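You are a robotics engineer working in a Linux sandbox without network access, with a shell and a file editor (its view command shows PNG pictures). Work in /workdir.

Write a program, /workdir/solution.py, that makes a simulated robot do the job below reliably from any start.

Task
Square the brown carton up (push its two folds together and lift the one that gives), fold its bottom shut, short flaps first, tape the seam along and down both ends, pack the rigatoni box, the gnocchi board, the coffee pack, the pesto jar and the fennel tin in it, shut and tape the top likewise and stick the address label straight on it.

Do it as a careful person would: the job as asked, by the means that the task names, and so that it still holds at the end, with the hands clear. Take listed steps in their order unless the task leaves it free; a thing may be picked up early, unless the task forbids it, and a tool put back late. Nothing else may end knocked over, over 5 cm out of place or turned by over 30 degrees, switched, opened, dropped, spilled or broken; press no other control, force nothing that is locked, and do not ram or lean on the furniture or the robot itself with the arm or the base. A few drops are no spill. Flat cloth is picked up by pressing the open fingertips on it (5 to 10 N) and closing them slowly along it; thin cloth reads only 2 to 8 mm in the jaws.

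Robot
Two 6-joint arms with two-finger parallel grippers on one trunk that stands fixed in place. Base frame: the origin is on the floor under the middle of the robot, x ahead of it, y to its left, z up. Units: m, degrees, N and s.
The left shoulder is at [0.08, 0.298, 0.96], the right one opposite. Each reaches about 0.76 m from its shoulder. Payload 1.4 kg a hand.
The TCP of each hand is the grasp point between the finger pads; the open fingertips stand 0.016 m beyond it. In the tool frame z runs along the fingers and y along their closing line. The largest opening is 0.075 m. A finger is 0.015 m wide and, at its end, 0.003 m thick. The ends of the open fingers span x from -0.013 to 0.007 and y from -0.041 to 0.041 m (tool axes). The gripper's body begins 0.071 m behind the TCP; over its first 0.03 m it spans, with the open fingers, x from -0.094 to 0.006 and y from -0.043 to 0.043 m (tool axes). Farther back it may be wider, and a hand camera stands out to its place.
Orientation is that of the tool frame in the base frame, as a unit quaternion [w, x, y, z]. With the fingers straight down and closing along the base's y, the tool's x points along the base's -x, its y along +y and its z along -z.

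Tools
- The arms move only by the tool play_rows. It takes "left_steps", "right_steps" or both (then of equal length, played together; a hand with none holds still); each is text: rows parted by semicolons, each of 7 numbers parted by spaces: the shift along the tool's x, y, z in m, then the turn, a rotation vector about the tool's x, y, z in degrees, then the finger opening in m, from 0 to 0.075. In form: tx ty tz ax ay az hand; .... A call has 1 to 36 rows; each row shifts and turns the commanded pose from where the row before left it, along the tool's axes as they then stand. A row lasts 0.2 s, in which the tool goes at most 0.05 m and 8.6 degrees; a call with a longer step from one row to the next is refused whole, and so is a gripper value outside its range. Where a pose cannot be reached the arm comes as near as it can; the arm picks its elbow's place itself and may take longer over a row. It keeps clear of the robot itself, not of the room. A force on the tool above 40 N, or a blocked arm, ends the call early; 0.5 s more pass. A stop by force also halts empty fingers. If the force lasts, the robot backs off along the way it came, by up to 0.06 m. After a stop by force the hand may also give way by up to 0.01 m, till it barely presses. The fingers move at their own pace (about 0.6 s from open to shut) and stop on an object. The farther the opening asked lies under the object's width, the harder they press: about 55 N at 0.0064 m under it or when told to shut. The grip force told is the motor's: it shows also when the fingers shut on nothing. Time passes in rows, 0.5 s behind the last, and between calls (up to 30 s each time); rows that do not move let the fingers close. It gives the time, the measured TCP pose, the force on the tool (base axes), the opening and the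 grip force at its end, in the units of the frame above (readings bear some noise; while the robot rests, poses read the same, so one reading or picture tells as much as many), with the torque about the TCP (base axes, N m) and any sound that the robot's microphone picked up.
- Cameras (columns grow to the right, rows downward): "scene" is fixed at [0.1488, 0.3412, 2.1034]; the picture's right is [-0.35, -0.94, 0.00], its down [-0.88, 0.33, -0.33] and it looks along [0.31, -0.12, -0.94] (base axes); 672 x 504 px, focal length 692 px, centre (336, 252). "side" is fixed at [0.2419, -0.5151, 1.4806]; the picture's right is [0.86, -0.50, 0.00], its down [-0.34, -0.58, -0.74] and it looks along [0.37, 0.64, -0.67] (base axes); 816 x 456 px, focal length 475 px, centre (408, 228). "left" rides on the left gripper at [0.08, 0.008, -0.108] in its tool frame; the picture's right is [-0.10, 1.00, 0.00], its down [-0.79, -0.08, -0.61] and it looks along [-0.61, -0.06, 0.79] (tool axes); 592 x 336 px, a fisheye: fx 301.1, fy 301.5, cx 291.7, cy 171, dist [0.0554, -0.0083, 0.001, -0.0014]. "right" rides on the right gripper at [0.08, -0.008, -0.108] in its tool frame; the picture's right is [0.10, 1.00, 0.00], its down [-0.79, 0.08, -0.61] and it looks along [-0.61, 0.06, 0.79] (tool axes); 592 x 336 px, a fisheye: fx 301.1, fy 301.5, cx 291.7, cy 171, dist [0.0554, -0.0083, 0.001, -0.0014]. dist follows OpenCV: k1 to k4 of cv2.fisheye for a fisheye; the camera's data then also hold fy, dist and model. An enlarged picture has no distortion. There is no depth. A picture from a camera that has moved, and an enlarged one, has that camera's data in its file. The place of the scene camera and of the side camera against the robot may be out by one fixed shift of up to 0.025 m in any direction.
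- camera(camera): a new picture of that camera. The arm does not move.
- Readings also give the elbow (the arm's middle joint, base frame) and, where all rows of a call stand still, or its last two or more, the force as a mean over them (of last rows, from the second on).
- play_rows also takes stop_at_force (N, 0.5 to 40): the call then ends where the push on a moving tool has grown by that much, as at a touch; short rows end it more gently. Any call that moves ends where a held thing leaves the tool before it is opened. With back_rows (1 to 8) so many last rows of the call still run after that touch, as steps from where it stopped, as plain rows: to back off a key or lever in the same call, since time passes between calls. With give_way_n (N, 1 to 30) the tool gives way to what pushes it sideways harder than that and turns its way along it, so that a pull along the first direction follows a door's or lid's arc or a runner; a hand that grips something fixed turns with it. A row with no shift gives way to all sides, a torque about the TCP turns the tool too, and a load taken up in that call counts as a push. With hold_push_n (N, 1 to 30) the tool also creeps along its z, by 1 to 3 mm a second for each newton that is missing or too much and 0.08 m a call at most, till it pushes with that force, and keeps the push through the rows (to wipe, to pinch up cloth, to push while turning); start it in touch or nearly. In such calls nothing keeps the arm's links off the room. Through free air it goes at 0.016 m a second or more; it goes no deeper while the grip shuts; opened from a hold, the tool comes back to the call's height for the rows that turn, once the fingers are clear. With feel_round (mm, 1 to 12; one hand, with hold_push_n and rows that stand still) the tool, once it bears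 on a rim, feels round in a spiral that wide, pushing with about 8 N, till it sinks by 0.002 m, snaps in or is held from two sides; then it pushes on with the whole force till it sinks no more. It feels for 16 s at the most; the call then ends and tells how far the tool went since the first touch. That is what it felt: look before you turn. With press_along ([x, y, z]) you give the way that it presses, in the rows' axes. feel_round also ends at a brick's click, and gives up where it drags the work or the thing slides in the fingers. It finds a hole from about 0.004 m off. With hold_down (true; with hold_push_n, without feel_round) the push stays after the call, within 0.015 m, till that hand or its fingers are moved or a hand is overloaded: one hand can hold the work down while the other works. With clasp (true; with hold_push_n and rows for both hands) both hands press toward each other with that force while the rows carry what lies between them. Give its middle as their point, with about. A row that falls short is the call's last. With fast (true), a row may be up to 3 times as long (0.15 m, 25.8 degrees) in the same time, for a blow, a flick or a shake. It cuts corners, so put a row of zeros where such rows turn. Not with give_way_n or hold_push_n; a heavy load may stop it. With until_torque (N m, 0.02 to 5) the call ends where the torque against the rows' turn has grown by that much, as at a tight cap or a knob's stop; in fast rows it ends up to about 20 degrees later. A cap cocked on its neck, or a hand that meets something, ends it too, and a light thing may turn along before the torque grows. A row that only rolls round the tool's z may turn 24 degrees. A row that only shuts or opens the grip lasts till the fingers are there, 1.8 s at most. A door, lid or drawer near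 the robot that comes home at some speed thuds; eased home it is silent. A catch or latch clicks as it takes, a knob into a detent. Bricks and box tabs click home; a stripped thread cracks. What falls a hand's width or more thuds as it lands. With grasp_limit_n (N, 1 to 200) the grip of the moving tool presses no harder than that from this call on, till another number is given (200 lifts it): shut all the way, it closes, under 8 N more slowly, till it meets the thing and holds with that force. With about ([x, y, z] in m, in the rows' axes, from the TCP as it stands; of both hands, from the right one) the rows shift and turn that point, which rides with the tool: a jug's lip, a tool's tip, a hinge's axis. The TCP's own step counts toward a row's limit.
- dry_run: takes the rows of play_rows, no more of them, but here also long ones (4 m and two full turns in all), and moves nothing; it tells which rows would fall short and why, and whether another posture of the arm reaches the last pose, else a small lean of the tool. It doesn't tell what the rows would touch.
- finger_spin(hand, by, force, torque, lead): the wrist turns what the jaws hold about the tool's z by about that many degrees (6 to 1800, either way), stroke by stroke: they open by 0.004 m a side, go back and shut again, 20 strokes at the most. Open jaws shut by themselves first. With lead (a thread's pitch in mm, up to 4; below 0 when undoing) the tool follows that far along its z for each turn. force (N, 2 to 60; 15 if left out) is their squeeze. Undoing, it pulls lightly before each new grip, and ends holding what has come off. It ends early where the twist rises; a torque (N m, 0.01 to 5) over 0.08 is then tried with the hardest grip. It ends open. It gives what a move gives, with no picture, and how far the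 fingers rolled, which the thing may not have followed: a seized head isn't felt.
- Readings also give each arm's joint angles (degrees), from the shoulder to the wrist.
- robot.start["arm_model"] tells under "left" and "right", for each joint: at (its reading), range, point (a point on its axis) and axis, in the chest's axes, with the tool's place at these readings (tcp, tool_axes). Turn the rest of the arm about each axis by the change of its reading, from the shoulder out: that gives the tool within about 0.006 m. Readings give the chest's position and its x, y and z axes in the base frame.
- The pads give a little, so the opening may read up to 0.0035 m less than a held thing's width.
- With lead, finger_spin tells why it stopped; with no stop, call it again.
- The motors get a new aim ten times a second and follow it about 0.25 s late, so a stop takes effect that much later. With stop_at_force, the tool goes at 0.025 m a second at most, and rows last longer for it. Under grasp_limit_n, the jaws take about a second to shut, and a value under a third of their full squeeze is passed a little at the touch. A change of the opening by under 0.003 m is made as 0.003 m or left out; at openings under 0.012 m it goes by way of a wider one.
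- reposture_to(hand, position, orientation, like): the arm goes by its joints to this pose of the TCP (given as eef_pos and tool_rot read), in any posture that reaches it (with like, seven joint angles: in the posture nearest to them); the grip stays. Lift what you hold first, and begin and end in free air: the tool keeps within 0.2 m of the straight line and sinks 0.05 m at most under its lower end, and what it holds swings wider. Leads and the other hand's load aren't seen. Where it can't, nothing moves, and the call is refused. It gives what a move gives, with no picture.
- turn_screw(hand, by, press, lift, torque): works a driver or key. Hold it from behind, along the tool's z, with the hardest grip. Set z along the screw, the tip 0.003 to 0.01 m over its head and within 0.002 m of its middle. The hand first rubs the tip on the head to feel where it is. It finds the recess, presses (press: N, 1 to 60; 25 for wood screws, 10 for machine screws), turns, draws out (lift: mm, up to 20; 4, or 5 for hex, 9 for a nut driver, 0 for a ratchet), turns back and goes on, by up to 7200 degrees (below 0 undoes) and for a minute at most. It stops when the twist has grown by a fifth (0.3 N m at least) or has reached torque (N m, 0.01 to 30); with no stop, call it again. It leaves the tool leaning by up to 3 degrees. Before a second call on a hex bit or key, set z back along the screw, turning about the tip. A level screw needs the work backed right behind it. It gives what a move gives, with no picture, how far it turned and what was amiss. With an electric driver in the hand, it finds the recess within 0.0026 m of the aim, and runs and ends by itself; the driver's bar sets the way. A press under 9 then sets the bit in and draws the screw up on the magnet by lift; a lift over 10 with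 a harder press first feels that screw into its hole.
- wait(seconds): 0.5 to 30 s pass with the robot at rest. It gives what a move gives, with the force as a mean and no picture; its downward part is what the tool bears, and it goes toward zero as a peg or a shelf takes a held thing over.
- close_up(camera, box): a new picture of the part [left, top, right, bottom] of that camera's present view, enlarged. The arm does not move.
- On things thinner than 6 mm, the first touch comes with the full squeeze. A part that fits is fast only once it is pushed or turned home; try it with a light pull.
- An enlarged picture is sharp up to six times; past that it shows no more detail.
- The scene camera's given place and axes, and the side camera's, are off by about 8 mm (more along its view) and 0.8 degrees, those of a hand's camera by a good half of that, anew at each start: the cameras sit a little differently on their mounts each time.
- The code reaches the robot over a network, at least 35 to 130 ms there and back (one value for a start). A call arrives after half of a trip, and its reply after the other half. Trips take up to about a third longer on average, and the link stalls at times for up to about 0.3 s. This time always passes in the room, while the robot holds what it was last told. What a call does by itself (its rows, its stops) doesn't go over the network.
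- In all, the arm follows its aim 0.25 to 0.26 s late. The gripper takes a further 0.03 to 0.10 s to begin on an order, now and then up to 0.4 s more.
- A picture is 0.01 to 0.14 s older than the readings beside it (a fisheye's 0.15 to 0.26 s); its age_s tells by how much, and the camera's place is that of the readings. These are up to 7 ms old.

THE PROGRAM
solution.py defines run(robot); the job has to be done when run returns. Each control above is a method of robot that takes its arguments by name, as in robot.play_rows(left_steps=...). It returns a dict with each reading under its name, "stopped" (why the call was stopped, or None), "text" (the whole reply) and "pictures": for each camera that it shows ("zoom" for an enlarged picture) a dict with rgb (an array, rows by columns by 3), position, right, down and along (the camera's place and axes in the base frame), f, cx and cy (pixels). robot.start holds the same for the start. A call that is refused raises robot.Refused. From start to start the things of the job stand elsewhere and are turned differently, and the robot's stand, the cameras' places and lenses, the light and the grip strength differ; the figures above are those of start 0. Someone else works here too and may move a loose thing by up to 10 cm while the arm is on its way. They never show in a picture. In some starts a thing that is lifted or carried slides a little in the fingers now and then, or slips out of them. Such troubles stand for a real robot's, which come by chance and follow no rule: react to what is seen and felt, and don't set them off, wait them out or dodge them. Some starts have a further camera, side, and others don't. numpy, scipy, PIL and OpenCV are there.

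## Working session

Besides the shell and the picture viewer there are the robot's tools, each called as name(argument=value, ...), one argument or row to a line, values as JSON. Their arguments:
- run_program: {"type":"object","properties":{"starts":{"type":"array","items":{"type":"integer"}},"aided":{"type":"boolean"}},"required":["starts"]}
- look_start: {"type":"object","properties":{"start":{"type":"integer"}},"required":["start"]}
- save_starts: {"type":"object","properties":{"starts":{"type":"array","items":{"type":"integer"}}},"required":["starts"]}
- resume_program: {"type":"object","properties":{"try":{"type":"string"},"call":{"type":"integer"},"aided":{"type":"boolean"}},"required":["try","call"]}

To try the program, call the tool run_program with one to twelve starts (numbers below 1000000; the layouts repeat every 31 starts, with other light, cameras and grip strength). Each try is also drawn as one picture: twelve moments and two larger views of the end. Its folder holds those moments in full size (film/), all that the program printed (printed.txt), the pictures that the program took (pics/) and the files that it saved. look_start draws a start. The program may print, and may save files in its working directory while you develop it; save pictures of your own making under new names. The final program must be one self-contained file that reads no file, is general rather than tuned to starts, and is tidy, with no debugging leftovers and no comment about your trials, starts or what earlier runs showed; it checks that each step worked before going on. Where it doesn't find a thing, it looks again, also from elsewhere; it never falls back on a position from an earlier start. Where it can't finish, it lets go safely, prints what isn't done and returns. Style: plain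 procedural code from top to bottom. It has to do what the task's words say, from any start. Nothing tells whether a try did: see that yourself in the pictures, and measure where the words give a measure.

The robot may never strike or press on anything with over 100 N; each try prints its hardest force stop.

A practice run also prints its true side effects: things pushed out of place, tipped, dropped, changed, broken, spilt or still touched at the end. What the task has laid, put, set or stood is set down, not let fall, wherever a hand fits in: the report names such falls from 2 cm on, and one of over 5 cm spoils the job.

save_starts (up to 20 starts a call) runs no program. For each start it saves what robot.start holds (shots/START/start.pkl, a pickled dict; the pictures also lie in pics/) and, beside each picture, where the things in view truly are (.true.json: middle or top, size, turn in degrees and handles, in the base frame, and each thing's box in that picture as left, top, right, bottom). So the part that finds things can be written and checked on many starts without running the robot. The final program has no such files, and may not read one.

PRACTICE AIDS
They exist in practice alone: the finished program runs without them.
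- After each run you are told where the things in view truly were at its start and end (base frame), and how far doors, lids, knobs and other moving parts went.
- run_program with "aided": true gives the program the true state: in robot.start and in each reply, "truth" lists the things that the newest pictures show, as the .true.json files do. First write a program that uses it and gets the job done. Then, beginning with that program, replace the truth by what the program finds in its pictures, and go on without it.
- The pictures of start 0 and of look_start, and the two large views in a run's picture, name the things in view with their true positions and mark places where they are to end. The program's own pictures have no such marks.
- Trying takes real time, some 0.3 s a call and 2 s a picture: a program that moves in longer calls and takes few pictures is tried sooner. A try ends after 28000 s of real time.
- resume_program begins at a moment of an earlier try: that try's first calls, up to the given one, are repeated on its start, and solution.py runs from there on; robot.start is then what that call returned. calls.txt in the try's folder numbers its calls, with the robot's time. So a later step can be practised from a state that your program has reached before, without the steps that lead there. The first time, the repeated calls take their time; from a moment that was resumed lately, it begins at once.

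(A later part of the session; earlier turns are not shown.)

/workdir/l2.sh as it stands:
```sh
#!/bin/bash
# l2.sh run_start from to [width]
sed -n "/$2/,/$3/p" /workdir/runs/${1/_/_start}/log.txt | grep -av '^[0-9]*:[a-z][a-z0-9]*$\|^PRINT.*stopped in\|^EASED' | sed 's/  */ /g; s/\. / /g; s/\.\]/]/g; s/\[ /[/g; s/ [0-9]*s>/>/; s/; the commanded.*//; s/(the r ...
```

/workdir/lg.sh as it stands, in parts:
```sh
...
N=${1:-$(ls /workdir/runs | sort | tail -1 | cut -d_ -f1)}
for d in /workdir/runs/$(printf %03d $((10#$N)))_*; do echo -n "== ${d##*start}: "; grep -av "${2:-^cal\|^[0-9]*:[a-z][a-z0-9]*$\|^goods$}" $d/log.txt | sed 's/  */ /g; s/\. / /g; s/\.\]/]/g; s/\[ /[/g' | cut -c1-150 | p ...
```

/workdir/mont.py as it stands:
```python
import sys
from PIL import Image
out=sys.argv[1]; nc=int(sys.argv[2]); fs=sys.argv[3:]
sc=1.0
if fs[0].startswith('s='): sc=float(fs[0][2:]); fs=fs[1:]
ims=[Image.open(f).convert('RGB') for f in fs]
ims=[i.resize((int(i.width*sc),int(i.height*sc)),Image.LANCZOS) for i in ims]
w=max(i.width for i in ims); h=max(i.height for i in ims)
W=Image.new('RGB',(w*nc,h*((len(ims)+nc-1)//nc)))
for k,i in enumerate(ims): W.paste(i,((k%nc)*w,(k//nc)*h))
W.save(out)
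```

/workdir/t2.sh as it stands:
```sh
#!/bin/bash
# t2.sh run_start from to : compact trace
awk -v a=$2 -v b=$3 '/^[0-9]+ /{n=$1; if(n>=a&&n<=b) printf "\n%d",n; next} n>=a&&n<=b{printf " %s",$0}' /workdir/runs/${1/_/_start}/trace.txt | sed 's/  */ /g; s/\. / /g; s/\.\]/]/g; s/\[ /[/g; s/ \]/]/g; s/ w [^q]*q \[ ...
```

View /workdir/runs/063_start72/film.png

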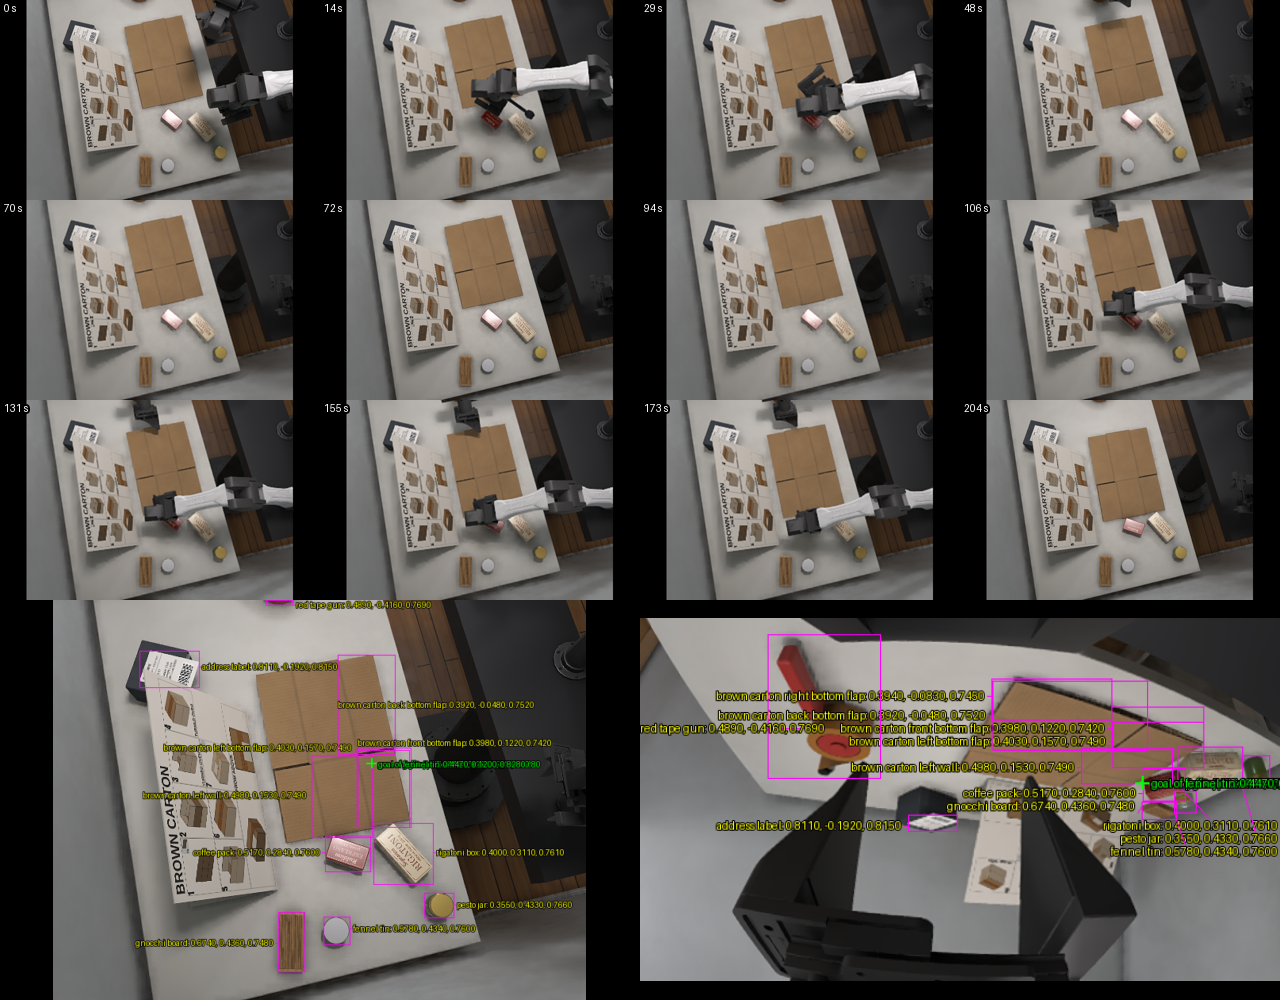

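```bash
cd /workdir; for s in 68 69; do echo "== $s"; ./l2.sh 063_$s '<turn0' END 4200; done
```

```text
== 68
<turn0 168>|gun 1.43 0.82|gun 1.62 1.42|handle 1.40 [-4 -5] -1.0 8.0|edge 11|up [1 18 24]|on [-2 36 25]|sunk -0|end [-3 -6 -6]|over [0 8 -16]|far wall [-3 -7 -17]|!! 213 heard: snap|cut 52 -28|gun 1.44 1.20|back [-1 2] 3.0|L227 44,-13/53 s0.95 off [15 -14]|L238 45,-9/1 s0.89|marks [8 8 12] [24 24 24 25] [33 32 31 32]|<s4 242>|L254 44,-9/1 s0.85|L266 42,-17/1 s0.87|<s5 266>|l cof 1.7/-7/-2|cof 1.00 e[0 -0] -1 |r cof 1.4/3/0|in [3 -1 -0]|l rig 1.3/-6/-2|r rig 1.3/4/3|in [1 -1 -2]|r pes 1.3/19/-2|in [-0 -1 -4]|l gno 1.5/-6/6|r gno 1.4/3/3|in [1 0 1]|l fen 1.4/-8/3|r fen 1.5/12/-4|in [0 -0 -3]|L397 42,-17/1 s0.85|<s6 397>|L408 42,-6/1 s0.74|L412 42,-6/1 s0.75 [3 3]|L420 42,-6/1 s0.74 [-0 3]|L460 43,-6/-0 s0.72 [54 53]|<s7 460>|L471 45,-12/48 s0.85 [57 54]|<turn1 471>|gun 1.44 0.92|gun 1.64 1.45|handle 1.45 [-6 -3] 0.0 4.0|edge 10|up [-1 18 22]|on [-0 36 22]|!! 493 heard: snap, rip|sunk -2|end [-3 -7 -6]|over [0 10 -18]|far wall [-3 -5 -19]|PRINT 521 the tape is not cut|gun 1.45 1.16|back [5 6] 10.0|L537 46,-13/48 g1 s0.79 [57 54]|<turn1 537>|gun 1.48 1.09|gun 1.64 1.37|handle 1.47 [-5 -2] 0.0 0.0|!! 555 heard: snap, rip|edge 10|up [0 15 25]|on [0 33 23]|sunk -6|end [-2 -6 -6]|over [1 9 -17]|far wall [-3 -5 -20]|!! 582 heard: snap, rip, snap|cut 52 -8|gun 1.44 1.20|back [8 6] 3.0|L596 46,-13/48 s0.81|L607 45,-3/-13 s0.68|marks [9 10 13] [14 12 12 11] [42 41 41 39]|<s8 611>|label add 1.76 e[-1 -1] 89|L618 45,-3/-13 s0.68|<label 618>|still 1.76 0|label w 0.00|left 0.49|L647 45,-3/-13 s0.73|stuck 1.95 [7 6 0] -0.9|END 652 1273.1
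== 69
<turn0 168>|gun 1.53 1.13|gun 1.59 1.34|handle 1.55 [0 -3] 0.0 9.0|!! 176 row 6 (right): the held thing left the tool|177:STOP bbf=53 fbf=52 lbf=88 rbf=88|gun 1.54 1.12|back [9 -2] 7.0|L190 42,-12/48 g1 s0.69 [51 53] ERR [3 4 0]|<turn0 190>|gun 1.51 1.13|gun 1.54 1.40|handle 1.61 [-1 -5] -1.0 0.0|edge 15|up [1 10 25]|on [-3 35 25]|sunk -7|end [-5 -4 -5]|over [-2 10 -17]|!! 230 heard: snap, rip|far wall [-4 -3 -19]|!! 235 heard: snap|cut 52 -2|gun 1.57 1.13|back [1 2] 4.0|L249 42,-12/48 s0.73 ERR [2 4 0]|L260 45,-8/2 s0.75|marks [1 1 7] [1 7 16 17] [19 18 18 18]|L275 42,-12/48 s0.74 ERR [4 3 0]|<turn0 275>|gun 1.54 1.13|gun 1.62 1.28|handle 1.61 [2 -2] 0.0 3.0|edge 21|up [2 4 27]|on [0 29 27]|sunk -10|end [-5 -3 -7]|over [-3 10 -17]|far wall [-9 -9 -16]|!! 320 heard: snap|cut 52 -9|gun 1.55 1.12|back [1 2] 4.0|L334 42,-12/47 s0.75 ERR [3 3 0]|L345 45,-8/3 s0.75|marks [7 8 13] [18 16 16 17] [19 19 18 19]|<s4 349>|L361 44,-7/1 s0.70|L378 50,-17/-3 s0.32 off [70 -2] ERR [3 7 -20]|L389 44,-20/-8 s0.85 off [14 -26]|L400 43,-17/1 s0.81|<s5 400>|l rig 1.5/-6/1|r rig 1.2/11/-1|in [1 -4 7]|l gno 1.6/-7/0|r gno 1.4/1/-2|in [-1 -4 0]|l fen 1.2/-7/-1|r fen 1.7/-1/-0|in [-1 -1 -0]|l pes 1.7/-11/6|r pes 1.7/-2/4|in [-2 -2 -1]|plan cof 64 64|l cof 1.5/-4/-2|r cof 1.5/3/-2|in [-2 -2 -0]|L552 43,-17/1 s0.81|<s6 552>|L563 42,-6/0 s0.77|L567 42,-7/0 s0.75 [-0 1]|L607 43,-7/-2 s0.71 [53 52]|<s7 607>|L618 45,-12/46 s0.73 [51 53]|<turn1 618>|gun 1.54 1.11|gun 1.55 1.43|handle 1.57 [-3 -4] -1.0 2.0|!! 635 heard: snap, rip|edge 22|up [-3 13 22]|on [-3 35 23]|sunk -4|end [-5 -4 -8]|over [-5 8 -17]|!! 657 heard: snap, rip|far wall [-7 -8 -18]|!! 660 heard: snap, rip|!! 662 heard: snap|cut 52 -9|gun 1.56 1.11|back [-1 0] 4.0|L676 45,-12/46 s0.73|L687 46,-4/-11 s0.80|marks [0 1 6] [1 3 13 12]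 [27 27 27 26]|L702 45,-12/46 s0.74|<turn1 702>|gun 1.51 1.13|gun 1.59 1.29|handle 1.60 [1 -2] 0.0 1.0|!! 719 heard: snap, rip|edge 24|up [1 -2 24]|on [-0 29 26]|sunk -8|end [-6 -6 -10]|over [-5 9 -19]|!! 741 heard: snap, rip|far wall [-11 -10 -18]|!! 744 heard: snap, rip|!! 746 heard: snap|cut 52 -11|gun 1.56 1.12|back [6 0] 4.0|L760 45,-12/46 s0.73|L771 46,-4/-11 s0.79|marks [0 1 6] [1 3 12 12] [28 26 26 26]|L786 45,-12/45 s0.74|<turn1 786>|gun 1.50 1.13|gun 1.55 1.40|handle 1.60 [1 -2] 0.0 1.0|!! 803 heard: snap, rip|edge 24|up [-1 -3 25]|on [1 27 28]|sunk -10|end [-7 -6 -8]|over [-6 10 -18]|far wall [-12 -11 -18]|!! 830 heard: snap|cut 52 -13|gun 1.56 1.10|back [11 -3] 5.0|L844 45,-12/45 s0.66|L855 46,-4/-11 s0.78|marks [6 9 10] [14 11 12 11] [28 28 28 26]|<s8 859>|label add 1.56 e[2 0] 90|L866 46,-4/-11 s0.78|<label 866>|still 1.58 0|label w 0.00|left 0.46|L895 46,-4/-11 s0.77|stuck 1.94 [-4 -5 0] -1.0|END 900 1777.4
```

```bash
cd /workdir; sed -n '/^def match/,/^def tape_marks/p' see.py; sed -n '/^def tape_marks/,/^def find_hub/p' see.py
```

```text
def match(pic, middle, half, pixel, size, colour, yaws, depth=0.0, allowed=None):
    """The best place for a level top of some colour, with sides of that depth. The score is 2 at the most."""
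    rgb, seen, P = top_view(pic, middle, np.add(half, np.linalg.norm(size) / 2 + depth + 4 * pixel), pixel)
    a, b, strength = edge_field(cv2.GaussianBlur(np.log(rgb + 15), (0, 0), 0.7))
    a, b = (part * seen / (strength + 0.015 ** 2) for part in (a, b))
    tinted = colour(rgb) * seen
    within = (np.abs(P - middle)[..., :2] <= np.add(half, 1e-6)).all(2) & (True if allowed is None else allowed(P))
    eye, best = pic["position"] - middle, Find(middle, 0.0, -9.0)
    for yaw in yaws if len(size) > 1 else [0]:
        top = footprint(size, yaw)
        inside, band = stencil(np.vstack([top, top + (eye - top) * depth / (eye[2] + depth)]), pixel)
        ka, kb, weight = edge_field(inside)
        score = sum(cv2.filter2D(image.astype(np.float32), -1, kernel, borderType=cv2.BORDER_CONSTANT) for image, kernel in
                    ((a, ka / weight.sum()), (b, kb / weight.sum()), (tinted, inside / inside.sum() - 0.5 * band / band.sum())))
        score = np.where(within, score, -9)
        at = np.unravel_index(score.argmax(), score.shape)
        if score[at] > best.score:
            best = Find(P[at], float(yaw), float(score[at]))
    return best


def tinted(green, blue):
    """A test for colours whose green and blue, as parts of their red, lie in these ranges."""
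    def test(rgb):
        parts = (rgb[..., 1:] + 3) / (rgb[..., :1] + 3)
        low, high = np.transpose([green, blue])
        return np.clip(np.minimum(parts - low, high - parts) / 0.04 + 0.5, 0, 1).prod(-1)
    return test


def pale(rgb):
    brightness = cv2.dilate(rgb.min(2), np.ones((3, 3), np.uint8))
    return np.clip(brightness / (np.percentile(brightness, 92) + 1) * 4 - 2.4, 0, 1) * tinted((0.92, 1.1), (0.92, 1.15))(rgb)


def unlike_table(rgb):
    colours = np.log(rgb + 15)
    return np.clip(np.abs(colours - np.median(colours[rgb.min(2) >= np.median(rgb.min(2))], 0)).max(2) / 0.1 - 1.7, 0, 1)


BROWN, RED = tinted((0.68, 0.87), (0.3, 0.66)), tinted((0.1, 0.68), (0.1, 0.64))
LABEL, LABEL_LEVEL = (0.114, 0.076), TABLE + 0.075
Good = namedtuple("Good", "size height depth colour")
GOODS = {"rigatoni box": Good((0.125, 0.052), 0.042, 0.042, tinted((0.8, 0.98), (0.66, 0.89))),
         "gnocchi board": Good((0.12, 0.052), 0.016, 0.016, tinted((0.68, 0.83), (0.36, 0.64))),
         "coffee pack": Good((0.085, 0.05), 0.04, 0.04, RED),
         "pesto jar": Good((0.05,), 0.053, 0.0, tinted((0.82, 0.97), (0.3, 0.66))),
         "fennel tin": Good((0.054,), 0.04, 0.0, tinted((0.97, 1.12), (1.025, 1.25)))}
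TOPPLED = {"pesto jar": Good((0.053, 0.05), 0.027, 0.0, unlike_table), "fennel tin": Good((0.054, 0.04), 0.028, 0.0, unlike_table)}


def find_good(pic, shape, near, half, level=TABLE, allowed=None):
    """Looks for one of the goods as it lies on that level, first roughly and then closely."""
    size, height, depth, colour = shape
    middle = vec(near[0], near[1], level + height)
    rough = match(pic, middle, half, 0.003, size, colour, range(0, 180, 9), depth, allowed)
    return match(pic, rough.p, 0.016, 0.0012, size, colour, rough.yaw + np.arange(-10, 11, 2), depth)


def lying(middle, yaw, angle=90, lower=OPEN):
    """The carton on its side with its upper end toward the robot, for some angle between its walls."""
    F = rz(yaw) @ ry(-90)
    return Box(vec(middle[0], middle[1], TABLE + CARD + 0.085 * sin(angle)) + WALL / 2 * F @ Z, F, OPEN, lower, angle)


def standing(middle, yaw, upper=OPEN, lower=OPEN):
    return Box(vec(middle[0], middle[1], TABLE + WALL + (FLAP if lower == OPEN else CARD)), rz(yaw), upper, lower)


def middle_of(box):
    return on(box, 0, 0, -WALL / 2)


def find_flat_carton(pic):
    found = match(pic, vec(0.4, -0.1, TABLE + 0.007), (0.25, 0.3), 0.006, (0.28, 0.412), BROWN, range(-60, 61, 3))
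    return lying(found.p, found.yaw, 2) if found.score > 1.1 else None


def fit_carton(pics, box):
    """Fits the carton to its outline in the pictures. Gives the share of the outline that agrees, the carton and its shape."""
    def misfit(x):
        parts = slabs(moved(box, x), x[3:])
        return np.concatenate([edge_misfit(pic, parts, found) / scale for pic, found, scale in zip(pics, edges, pixels)])

    pixels = [0.001 * pic["f"] / np.linalg.norm(middle_of(box) - pic["position"]) for pic in pics]
    loose = np.r_[8.0 * (box.lower != SHUT), [3.0 + 17 * (0 < a < 90) for a in box.upper], [2.0 * (box.lower == OPEN)] * 4]
    x, spread = np.zeros(12), np.r_[0.02, 0.02, 8.0, loose] / 5 + 1e-6
    for millimetres in (45, 35, 25, 16, 10, 7, 5):
        edges = [card_edges(pic, slabs(moved(box, x), x[3:]), max(3.0, millimetres * scale)) for pic, scale in zip(pics, pixels)]
        x = adjust(misfit, x, spread, max(1.5, millimetres / 5), 2)
    return Fit((np.abs(misfit(x)) < 3).sum() / (1 + sum(found[4] for found in edges)), moved(box, x), shape_of(box) + x[3:])


def near_table_edge(pic):
    """How far ahead the pale table top begins."""
    rgb, seen, P = top_view(pic, vec(0.35, -0.05, TABLE), (0.3, 0.5), 0.005)
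    plain = (tinted((0.92, 1.08), (0.88, 1.12))(rgb) > 0.5) & (rgb[..., 2] > 0.6 * np.percentile(rgb[seen][:, 2], 85))
    share = (plain & seen).sum(1) / (seen.sum(1) + 1)
    return P[np.cumsum(share - 0.2).argmin(), 0, 0]


def tape_marks(pic, box, places):
def tape_marks(pic, box, places):
    """How much the colour beside the seam differs from that farther out, on its fainter side, at places given as along and up."""
    P = np.array([[on(box, across, *place) for across in np.arange(-0.049, 0.05, 0.002)] for place in places])
    colours = np.log(sample(cv2.GaussianBlur(pic["rgb"], (0, 0), 1), project(pic, P)) + 10)
    change = np.array([side[:, 18:23].mean(1) - side[:, 1:8].mean(1) for side in (colours, colours[:, ::-1])])
    return np.linalg.norm(change - 0.75 * change.mean(2, keepdims=True), axis=2).min(0)


def find_hub(pic, near, half):
```

```bash
cd /workdir; ./t2.sh 063_69 217 231 150; echo; ./t2.sh 063_69 647 658 150; echo;  ./t2.sh 063_69 815 826 150; echo; ./t2.sh 063_68 485 497 170; ls runs/063_start69/*.png | tr '\n' ' '
```

```text
217 r [.424 -.116 .951] e [1 1 0] ff [-2 0 -11] F [4 -2 10]  ['heard: rip']
218 r [.407 -.101 .951] e [6 1 0] ff [-2 -1 -11] F [4 -3 12]  ['heard: rip']
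220 l [.461 .116 1.017] e [0 1 -3] ff [0 0 0] F [7 2 1]
221 r [.388 -.084 .951] e [10 -1 1] ff [-2 -2 -11] F [3 0 10]  ['heard: rip']
222 r [.371 -.069 .952] e [4 -4 -1] ff [-2 -2 -11] F [2 0 6]  ['heard: rip']
223 r [.355 -.054 .95] e [1 -5 -2] ff [-3 -1 -11] F [2 -3 6]  ['heard: rip']
224 r [.341 -.042 .948] e [-1 -5 -2] ff [-3 -1 -11] F [1 -1 8]
225 r [.335 -.037 .947] e [0 -7 -1] ff [-2 0 -11] F [1 -3 5]
226 l [.461 -.064 .949] e [-2 2 1] ff [0 0 0] F [0 0 1]
227 l [.461 -.064 .941] e [7 1 -4] ff [0 0 -22] F [0 -1 18]
228 r [.334 -.035 .952] e [1 -2 -1] ff [-1 1 0] F [1 -1 -7]
229 r [.313 -.016 .924] e [-3 0 -4] ff [0 0 -1] F [0 -1 -1]
230 l [.461 -.064 .941] e [4 1 -6] ff [-3 2 -22] F [-1 -1 19] r [.319 -.022 .92] e [-1 -5 -2] ff [5 -5 -1] F [-4 4 -2]  ['heard: snap, rip']
231 r [.321 -.023 .911] e [0 -1 1] ff [6 -4 0] F [-7 5 -1]

647 l [.486 .118 .934] e [1 2 -3] ff [0 0 0] F [-7 -1 0]
648 r [.413 -.08 .869] e [-1 5 0] ff [-3 -1 -12] F [5 -1 10]  ['heard: rip']
649 r [.396 -.065 .869] e [4 -1 -2] ff [-3 -1 -12] F [3 2 9]  ['heard: rip']
650 r [.38 -.049 .867] e [0 -6 -2] ff [-3 -1 -12] F [1 -1 9]
651 r [.367 -.037 .865] e [-1 -9 -3] ff [-3 -1 -12] F [1 -1 9]
652 r [.362 -.031 .862] e [0 -6 -2] ff [-3 0 -12] F [0 -5 9]
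653 l [.486 -.062 .866] e [0 0 1] ff [0 0 0] F [0 1 3]
654 l [.486 -.062 .858] e [8 2 -6] ff [0 0 -22] F [-2 0 19]
655 r [.36 -.03 .869] e [0 0 -1] ff [-1 1 0] F [0 -4 -5]
656 r [.339 -.01 .841] e [-4 -4 -4] ff [0 0 -1] F [0 -1 -2]
657 l [.486 -.062 .858] e [4 4 -8] ff [-3 3 -22] F [1 -1 18] r [.345 -.016 .837] e [1 -11 -1] ff [6 -6 -1] F [-3 3 -1]  ['heard: snap, rip']
658 r [.351 -.021 .828] e [0 -2 2] ff [6 -5 0] F [-9 8 -3]

815 l [.485 .12 .934] e [-1 2 -1] ff [0 0 0] F [-7 -2 -1]  ['heard: rip']
816 r [.412 -.077 .869] e [-4 7 0] ff [-3 0 -14] F [1 -2 9]  ['heard: rip']
817 r [.395 -.061 .869] e [1 0 -2] ff [-3 -1 -14] F [3 0 8]
818 r [.38 -.046 .867] e [-1 -3 -3] ff [-3 -1 -14] F [0 -2 8]  ['heard: rip']
819 r [.367 -.033 .864] e [-3 -9 -3] ff [-3 -1 -14] F [-1 -3 10]
820 r [.361 -.028 .861] e [-1 -9 -2] ff [-1 0 -14] F [1 -4 8]  ['heard: rip']
821 l [.485 -.06 .866] e [1 3 2] ff [0 0 0] F [4 -1 1]
822 l [.485 -.06 .858] e [9 3 -5] ff [0 0 -22] F [2 0 17]
823 r [.36 -.026 .869] e [-1 -1 -1] ff [-1 1 0] F [0 -2 -4]
824 r [.34 -.006 .841] e [-6 -3 -5] ff [0 0 -1] F [0 0 -2]
825 l [.485 -.06 .858] e [4 6 -8] ff [-3 3 -22] F [0 0 20] r [.345 -.012 .837] e [0 -17 -1] ff [7 -7 -1] F [-4 3 -5]  ['heard: rip']
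826 r [.353 -.02 .828] e [0 -3 4] ff [8 -5 0] F [-7 5 -1]

485 r [.566 -.219 .898] e [-8 1 -4] ff [0 0 0] F [8 -2 -1]
486 r [.566 -.219 .798] e [-5 2 -2] ff [0 0 0] F [-10 3 -4]
487 l [.387 -.061 .857] e [-5 3 -3] ff [4 -4 -20] F [-7 8 25] r [.551 -.206 .798] e [-1 9 1] ff [-7 7 0] F [7 -6 -4]  ['heard: rip']
488 r [.546 -.202 .806] e [1 6 -1] ff [-9 5 2] F [5 -6 -8]
489 r [.543 -.2 .823] e [4 5 0] ff [-9 5 2] F [7 -5 -8]
490 r [.543 -.199 .84] e [5 5 -1] ff [-9 5 2] F [7 -6 -8]
491 r [.546 -.202 .878] e [-12 8 -2] ff [-1 1 0] F [-5 1 -8]
492 r [.528 -.186 .878] e [-6 5 -2] ff [0 -1 2] F [7 -2 -2]
493 l [.387 -.061 .857] e [-7 4 -6] ff [0 0 -20] F [-5 6 23] r [.528 -.186 .868] e [-4 8 3] ff [-1 1 -8] F [-3 0 6]  ['heard: snap, rip']
494 r [.522 -.181 .868] e [3 3 2] ff [-1 -1 -11] F [2 -2 10]
495 r [.507 -.167 .87] e [15 -5 0] ff [-2 -2 -11] F [4 -2 11]
496 r [.49 -.152 .868] e [17 -5 0] ff [-3 -2 -11] F [2 -1 10]
497 r [.472 -.136 .868] e [18 -4 0] ff [-3 -2 -11] F [5 -3 9]
runs/063_start69/end_l.png runs/063_start69/end_r.png runs/063_start69/end_s.png runs/063_start69/film.png runs/063_start69/p099_hang.png runs/063_start69/p176_STOP.png runs/063_start69/p218_half.png runs/063_start69/p233_down.png runs/063_start69/p303_half.png runs/063_start69/p318_down.png runs/063_start69/p353_hang.png runs/063_start69/p365_hang.png runs/063_start69/p518_hooked.png runs/063_start69/p645_half.png runs/063_start69/p660_down.png runs/063_start69/p729_half.png runs/063_start69/p744_down.png runs/063_start69/p813_half.png runs/063_start69/p828_down.png runs/063_start69/p871_pinch.png runs/063_start69/p874_taken.png runs/063_start69/p876_label0.png runs/063_start69/p878_label1.png runs/063_start69/p882_label2.png runs/063_start69/p884_label3.png 
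```

```bash
cd /workdir; ls runs/063_start68/*.png | tr '\n' ' '; python3 mont.py v/m.png 3 s=0.6 $(ls runs/063_start68/p*_half.png | tail -2) $(ls runs/063_start68/p*_down.png | tail -2 | head -1) runs/063_start69/p233_down.png runs/063_start69/p660_down.png runs/063_start69/p828_down.png; ./t2.sh 063_68 498 521 120
```

```text
runs/063_start68/end_l.png runs/063_start68/end_r.png runs/063_start68/end_s.png runs/063_start68/film.png runs/063_start68/p098_hang.png runs/063_start68/p196_half.png runs/063_start68/p211_down.png runs/063_start68/p246_hang.png runs/063_start68/p258_hang.png runs/063_start68/p499_half.png runs/063_start68/p514_down.png runs/063_start68/p565_half.png runs/063_start68/p580_down.png runs/063_start68/p623_pinch.png runs/063_start68/p626_taken.png runs/063_start68/p628_label0.png runs/063_start68/p630_label1.png runs/063_start68/p634_label2.png runs/063_start68/p636_label3.png 498 r [.455 -.121 .868] e [18 -4 0] ff [-3 -2 -11] F [0 -2 8]
499 r [.438 -.106 .867] e [20 -3 0] ff [-2 -2 -11] F [4 -2 9]
501 l [.492 .112 .934] e [-2 3 -1] ff [0 0 0] F [-7 -2 -1]  ['heard: rip']
502 r [.419 -.089 .868] e [11 -1 0] ff [-2 -2 -11] F [3 0 8]
503 r [.402 -.074 .868] e [7 -3 -1] ff [-2 -2 -11] F [0 -3 5]
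504 r [.386 -.059 .866] e [3 -8 -2] ff [-3 -1 -11] F [0 -3 6]
505 r [.372 -.047 .864] e [1 -6 -2] ff [-3 -1 -11] F [2 -1 7]
506 r [.366 -.042 .862] e [3 -7 0] ff [-3 0 -11] F [1 2 8]
507 l [.492 -.068 .866] e [0 1 2] ff [0 0 0] F [-2 1 3]
508 l [.492 -.068 .858] e [8 1 -4] ff [0 0 -22] F [-2 0 20]
509 r [.365 -.041 .869] e [1 1 -2] ff [-1 1 0] F [0 1 -3]
510 r [.344 -.022 .841] e [-1 2 -5] ff [0 0 -1] F [0 0 -2]
511 l [.492 -.068 .858] e [5 2 -5] ff [-3 2 -22] F [-1 -1 19] r [.349 -.027 .837] e [2 -6 -2] ff [5 -5 -1] F [-3 0 -3]
512 r [.353 -.031 .828] e [2 0 1] ff [5 -5 1] F [-7 6 -2]
513 r [.354 -.031 .814] e [2 1 1] ff [4 -6 1] F [-7 4 0]
514 r [.355 -.032 .8] e [2 0 2] ff [3 -7 1] F [-6 5 -1]
516 r [.354 -.031 .798] e [3 6 2] ff [3 -3 0] F [-6 4 -5]
517 r [.353 -.03 .796] e [6 16 6] ff [1 -1 0] F [-3 6 -2]
518 r [.35 -.027 .794] e [-1 22 4] ff [0 0 0] F [-2 3 -4]
519 r [.345 -.023 .792] e [1 27 7] ff [0 0 0] F [-3 2 -3]
520 r [.329 -.009 .784] e [0 12 1] ff [0 0 0] F [-1 0 1]
521 r [.311 .007 .779] e [0 -1 -3] ff [0 0 0] F [-1 -4 -6]
```

View /workdir/v/m.png

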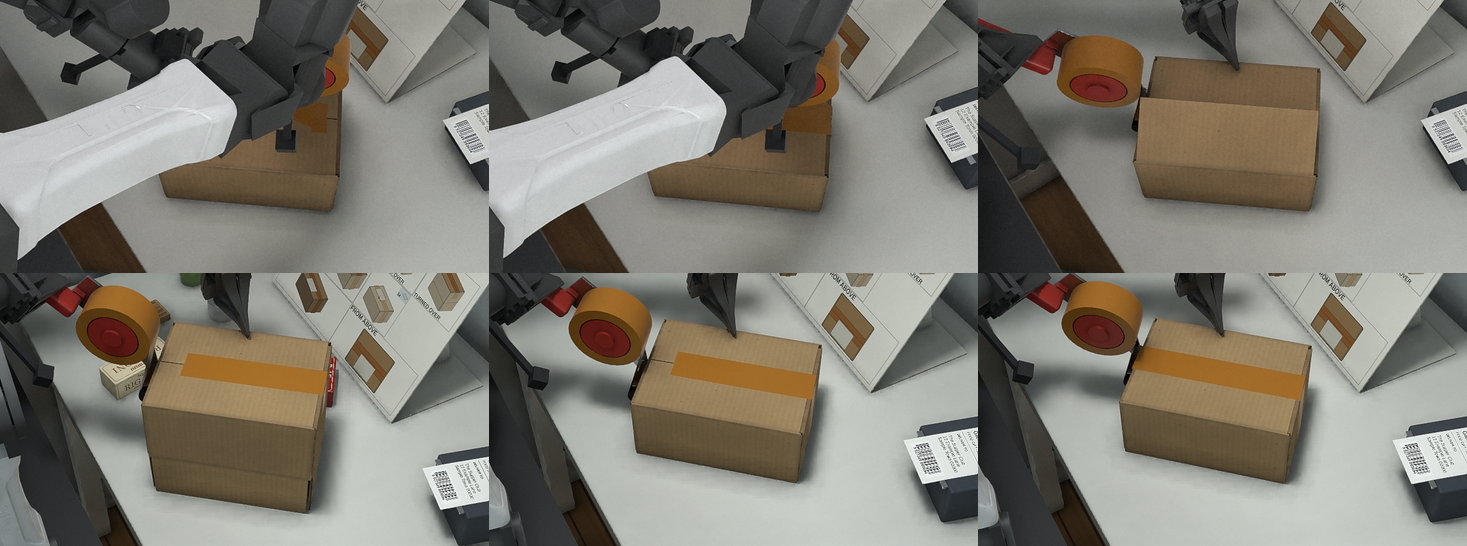

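```bash
cd /workdir; for s in 62 63 66 67 70 71 73 74; do echo "== $s"; grep -a 'marks\|stuck\|PRINT\|!! .*stop\|!! .*reach\|thud\|EASED\|ERR\| s0\.[0-5]' runs/063_start$s/log.txt | sed 's/  */ /g' | cut -c1-130 | paste -sd'|'; done; ./l2.sh 063_73 '<s5' '<s6' 1500;  ./l2.sh 063_74 '<s5' '<s6' 1500; python3 mont.py v/m.png 5 s=0.55 runs/063_start{62,63,66,67,68,69,70,71,73,74}/end_s.png
```

```text
== 62
marks [ 2 13 25] [26 26 25 25] [50 51 51 53]|L303 42,-14/0 s0.58|L521 45,-12/49 s0.58 [53. 55.]|marks [10 13 16] [18 16 16 16] [47 46 45 45]|stuck 1.94 [-2. 4. 0.] 0.2|EASED right 153 tried [ 0.55 -0.24 1. ] [ -9. 65. 14. 107. 26. -80.] 23deg 0mm|EASED right 170 roll_up [ 0.69 -0.4 1.08] [-20. 61. 14. 70. 46. 23.] 17deg 0mm|EASED left 203 cut_tape [0.47 0.09 1.11] [ 10. 47. 22. 100. 25. -75.] 16deg 0mm|EASED right 247 fetch_gun [ 0.57 -0.34 0.98] [ 6. 63. 14. 101. 110. -94.] 17deg 0mm
== 63
marks [16 16 17] [15 15 16 13] [27 25 25 24]|L266 42,-17/-1 s0.57|L410 42,-17/-1 s0.58|L421 43,-6/-0 s0.57|L425 43,-6/-0 s0.57 [ 5. -3.]|L433 43,-6/0 s0.54 [-1. -3.]|marks [12 15 18] [13 10 9 10] [35 33 33 32]|stuck 1.93 [0. 6. 0.] 0.8|EASED right 153 tried [ 0.53 -0.32 1.02] [-14. 58. 14. 109. 43. -70.] 25deg 0mm|EASED right 132 lean_far_flap [ 0.49 -0.33 1.03] [ -24. 28. 77. 85. 21. -145.] 28deg 0mm|EASED right 152 fold_long_flaps [ 0.51 -0.31 1.03] [-14. 58. 14. 110. 43. -66.] 26deg 0mm|EASED right 492 fetch_gun [ 0.52 -0.56 1.02] [-41. 60. 14. 100. 67. 113.] 15deg 0mm|EASED right 181 roll_up [ 0.7 -0.43 1.11] [-23. 60. 14. 66. 42. 18.] 18deg 0mm|EASED left 214 cut_tape [0.47 0.09 1.11] [ 10. 51. 14. 104. 24. -73.] 20deg 0mm|EASED right 217 lay_gun_down [ 0.52 -0.58 1.02] [-42. 60. 14. 99. 67. 113.] 15deg 0mm|EASED left 221 tried [0.48 0.08 1.1 ] [ 11. 51. 14. 103. 26. -76.] 18deg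 0mm
== 66
marks [ 2 10 46] [14 14 12 14] [20 18 17 18]|marks [41 42 43] [10 9 9 8] [31 30 28 26]|stuck 1.93 [-1. 9. 0.] 0.1|EASED right 145 tried [ 0.55 -0.24 1. ] [ -9. 65. 14. 107. 26. -80.] 23deg 0mm
== 67
marks [12 42 42] [20 21 18 19] [28 27 26 26]|L246 43,-17/0 s0.56|L377 42,-17/0 s0.56|L400 42,-6/1 s0.54 [-1. -1.]|marks [39 39 40] [11 10 10 10] [40 38 36 36]|stuck 1.96 [-4. 2. 0.] -0.2|EASED right 144 tried [ 0.55 -0.24 1. ] [ -9. 65. 14. 107. 26. -80.] 23deg 0mm|EASED left 358 tried [0.39 0.08 0.93] [ 31. 68. 14. 113. 87. 11.] 29deg 0mm|EASED left 357 hand_over [0.4 0.06 0.93] [ 33. 67. 14. 109. 89. 13.] 25deg 0mm
== 70
L96 42,-7/3 g3 s0.82 a81 ERR [1. 4. 0.] rw=84|L136 42,-7/-0 s0.72 [54. 57.] ERR [2. 4. 0.]|marks [24 25 26] [14 14 14 14] [20 20 19 19]|marks [24 24 25] [14 12 11 10] [29 28 28 26]|stuck 1.95 [-5. -0. 0.] -1.4|EASED right 113 fold_long_flaps [ 0.54 -0.24 1.03] [ -4. 57. 14. 99. 44. -55.] 14deg 0mm|EASED right 143 tried [ 0.55 -0.24 1. ] [ -9. 65. 14. 107. 26. -80.] 23deg 0mm|EASED left 193 cut_tape [0.48 0.09 1.11] [ 11. 48. 18. 100. 26. -75.] 16deg 0mm
== 71
marks [40 40 41] [14 13 13 14] [22 21 21 22]|PRINT 365 Stopped: the fennel tin is not where it was seen|marks [39 39 39] [11 10 9 9] [30 29 29 29]|stuck 1.95 [-4. 4. 0.] -0.1|EASED right 144 tried [ 0.55 -0.24 1. ] [ -9. 65. 14. 107. 26. -80.] 23deg 0mm|EASED left 202 tried [0.47 0.08 1.1 ] [ 11. 47. 21. 99. 26. -76.] 15deg 0mm
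== 73
marks [ 4 21 40] [19 17 17 17] [45 47 47 47]|!! 580 right hand out of reach, approached as far as the arm can: row 4 (row 4: the arm would meet the robot's body; |PRINT 581 Stopped: out of reach|!! 586 right hand out of reach, approached as far as the arm can: row 2 (row 2: the arm would meet the robot's body; |!! 588 right hand out of reach, approached as far as the arm can: row 1 (row 1: the arm would meet the robot's body; |!! 590 right hand out of reach, approached as far as the arm can: row 1 (row 1: the arm would meet the robot's body; |marks [29 29 30] [9 8 8 8] [43 43 40 39]|stuck 1.95 [1. 5. 0.] -0.9|EASED right 155 tried [ 0.55 -0.24 1. ] [ -9. 65. 14. 107. 26. -80.] 23deg 0mm|EASED right 178 roll_up [ 0.68 -0.38 1.1 ] [-19. 59. 14. 69. 44. 13.] 15deg 0mm
== 74
marks [13 14 15] [27 26 26 25] [38 37 36 36]|!! 284 stopped in row 4 (left hand): the held thing left the tool; the commanded pose is now the measured one|PRINT 285 Stopped: stopped in row 4 (left hand): the held thing left the tool; the commanded pose is now the measured one|PRINT 384 Stopped: the pesto jar is not where it was seen|L430 42,-6/1 s0.59|L434 42,-6/1 s0.59 [2. 1.]|marks [14 15 15] [15 16 16 14] [42 41 40 39]|stuck 1.95 [-0. 9. 0.] 0.2|EASED right 143 tried [ 0.55 -0.24 1. ] [ -9. 65. 14. 107. 26. -80.] 23deg 0mm|EASED right 159 roll_up [ 0.68 -0.44 1.1 ] [-24. 60. 14. 70. 44. 15.] 16deg 0mm|EASED left 193 cut_tape [0.47 0.08 1.11] [ 12. 49. 15. 102. 27. -72.] 18deg 0mm|EASED left 200 tried [0.48 0.09 1.1 ] [ 11. 50. 16. 102. 26. -76.] 18deg 0mm
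<s5 267>|l pes 1.7/-5/2|r pes 1.7/-2/-6|in [-2 -4 -3]|l rig 1.6/3/-0|r rig 1.3/-2/1|in [-1 -4 -2]|l fen 1.5/-3/0|r fen 1.6/-3/-2|in [-0 -5 -2]|l cof 1.5/-1/-1|r cof 1.4/1/0|in [0 -5 0]|plan gno 11 11|l gno 1.7/-3/1|r gno 1.4/-1/1|in [-0 -3 -0]|L419 41,-14/0 s0.66|<s6 419>
<s5 245>|l fen 1.4/1/2|fen 1.35 e[-1 2] -52 |r fen 1.6/8/-7|in [1 1 0]|l rig 1.1/-9/5|!! 284 row 4 (left): the held thing left the tool|285:STOP bbf=90 fbf=90 lbf=90 rbf=90 rw=90|l rig 1.1/-7/4|r rig 1.3/-2/2|in [-1 0 -1]|l gno 1.4/-5/4|r gno 1.4/-1/3|in [-0 -1 1]|l cof 1.7/-7/-1|cof 1.15 e[1 0] -0 |r cof 1.4/-3/1|in [0 1 1]|l pes 0.8/-45/2|PRINT 384 the pesto jar moved|l pes 0.8/-47/-3|r pes 1.6/1/-7|in [-1 -1 -0]|L419 42,-17/2 s0.70|<s6 419>
```

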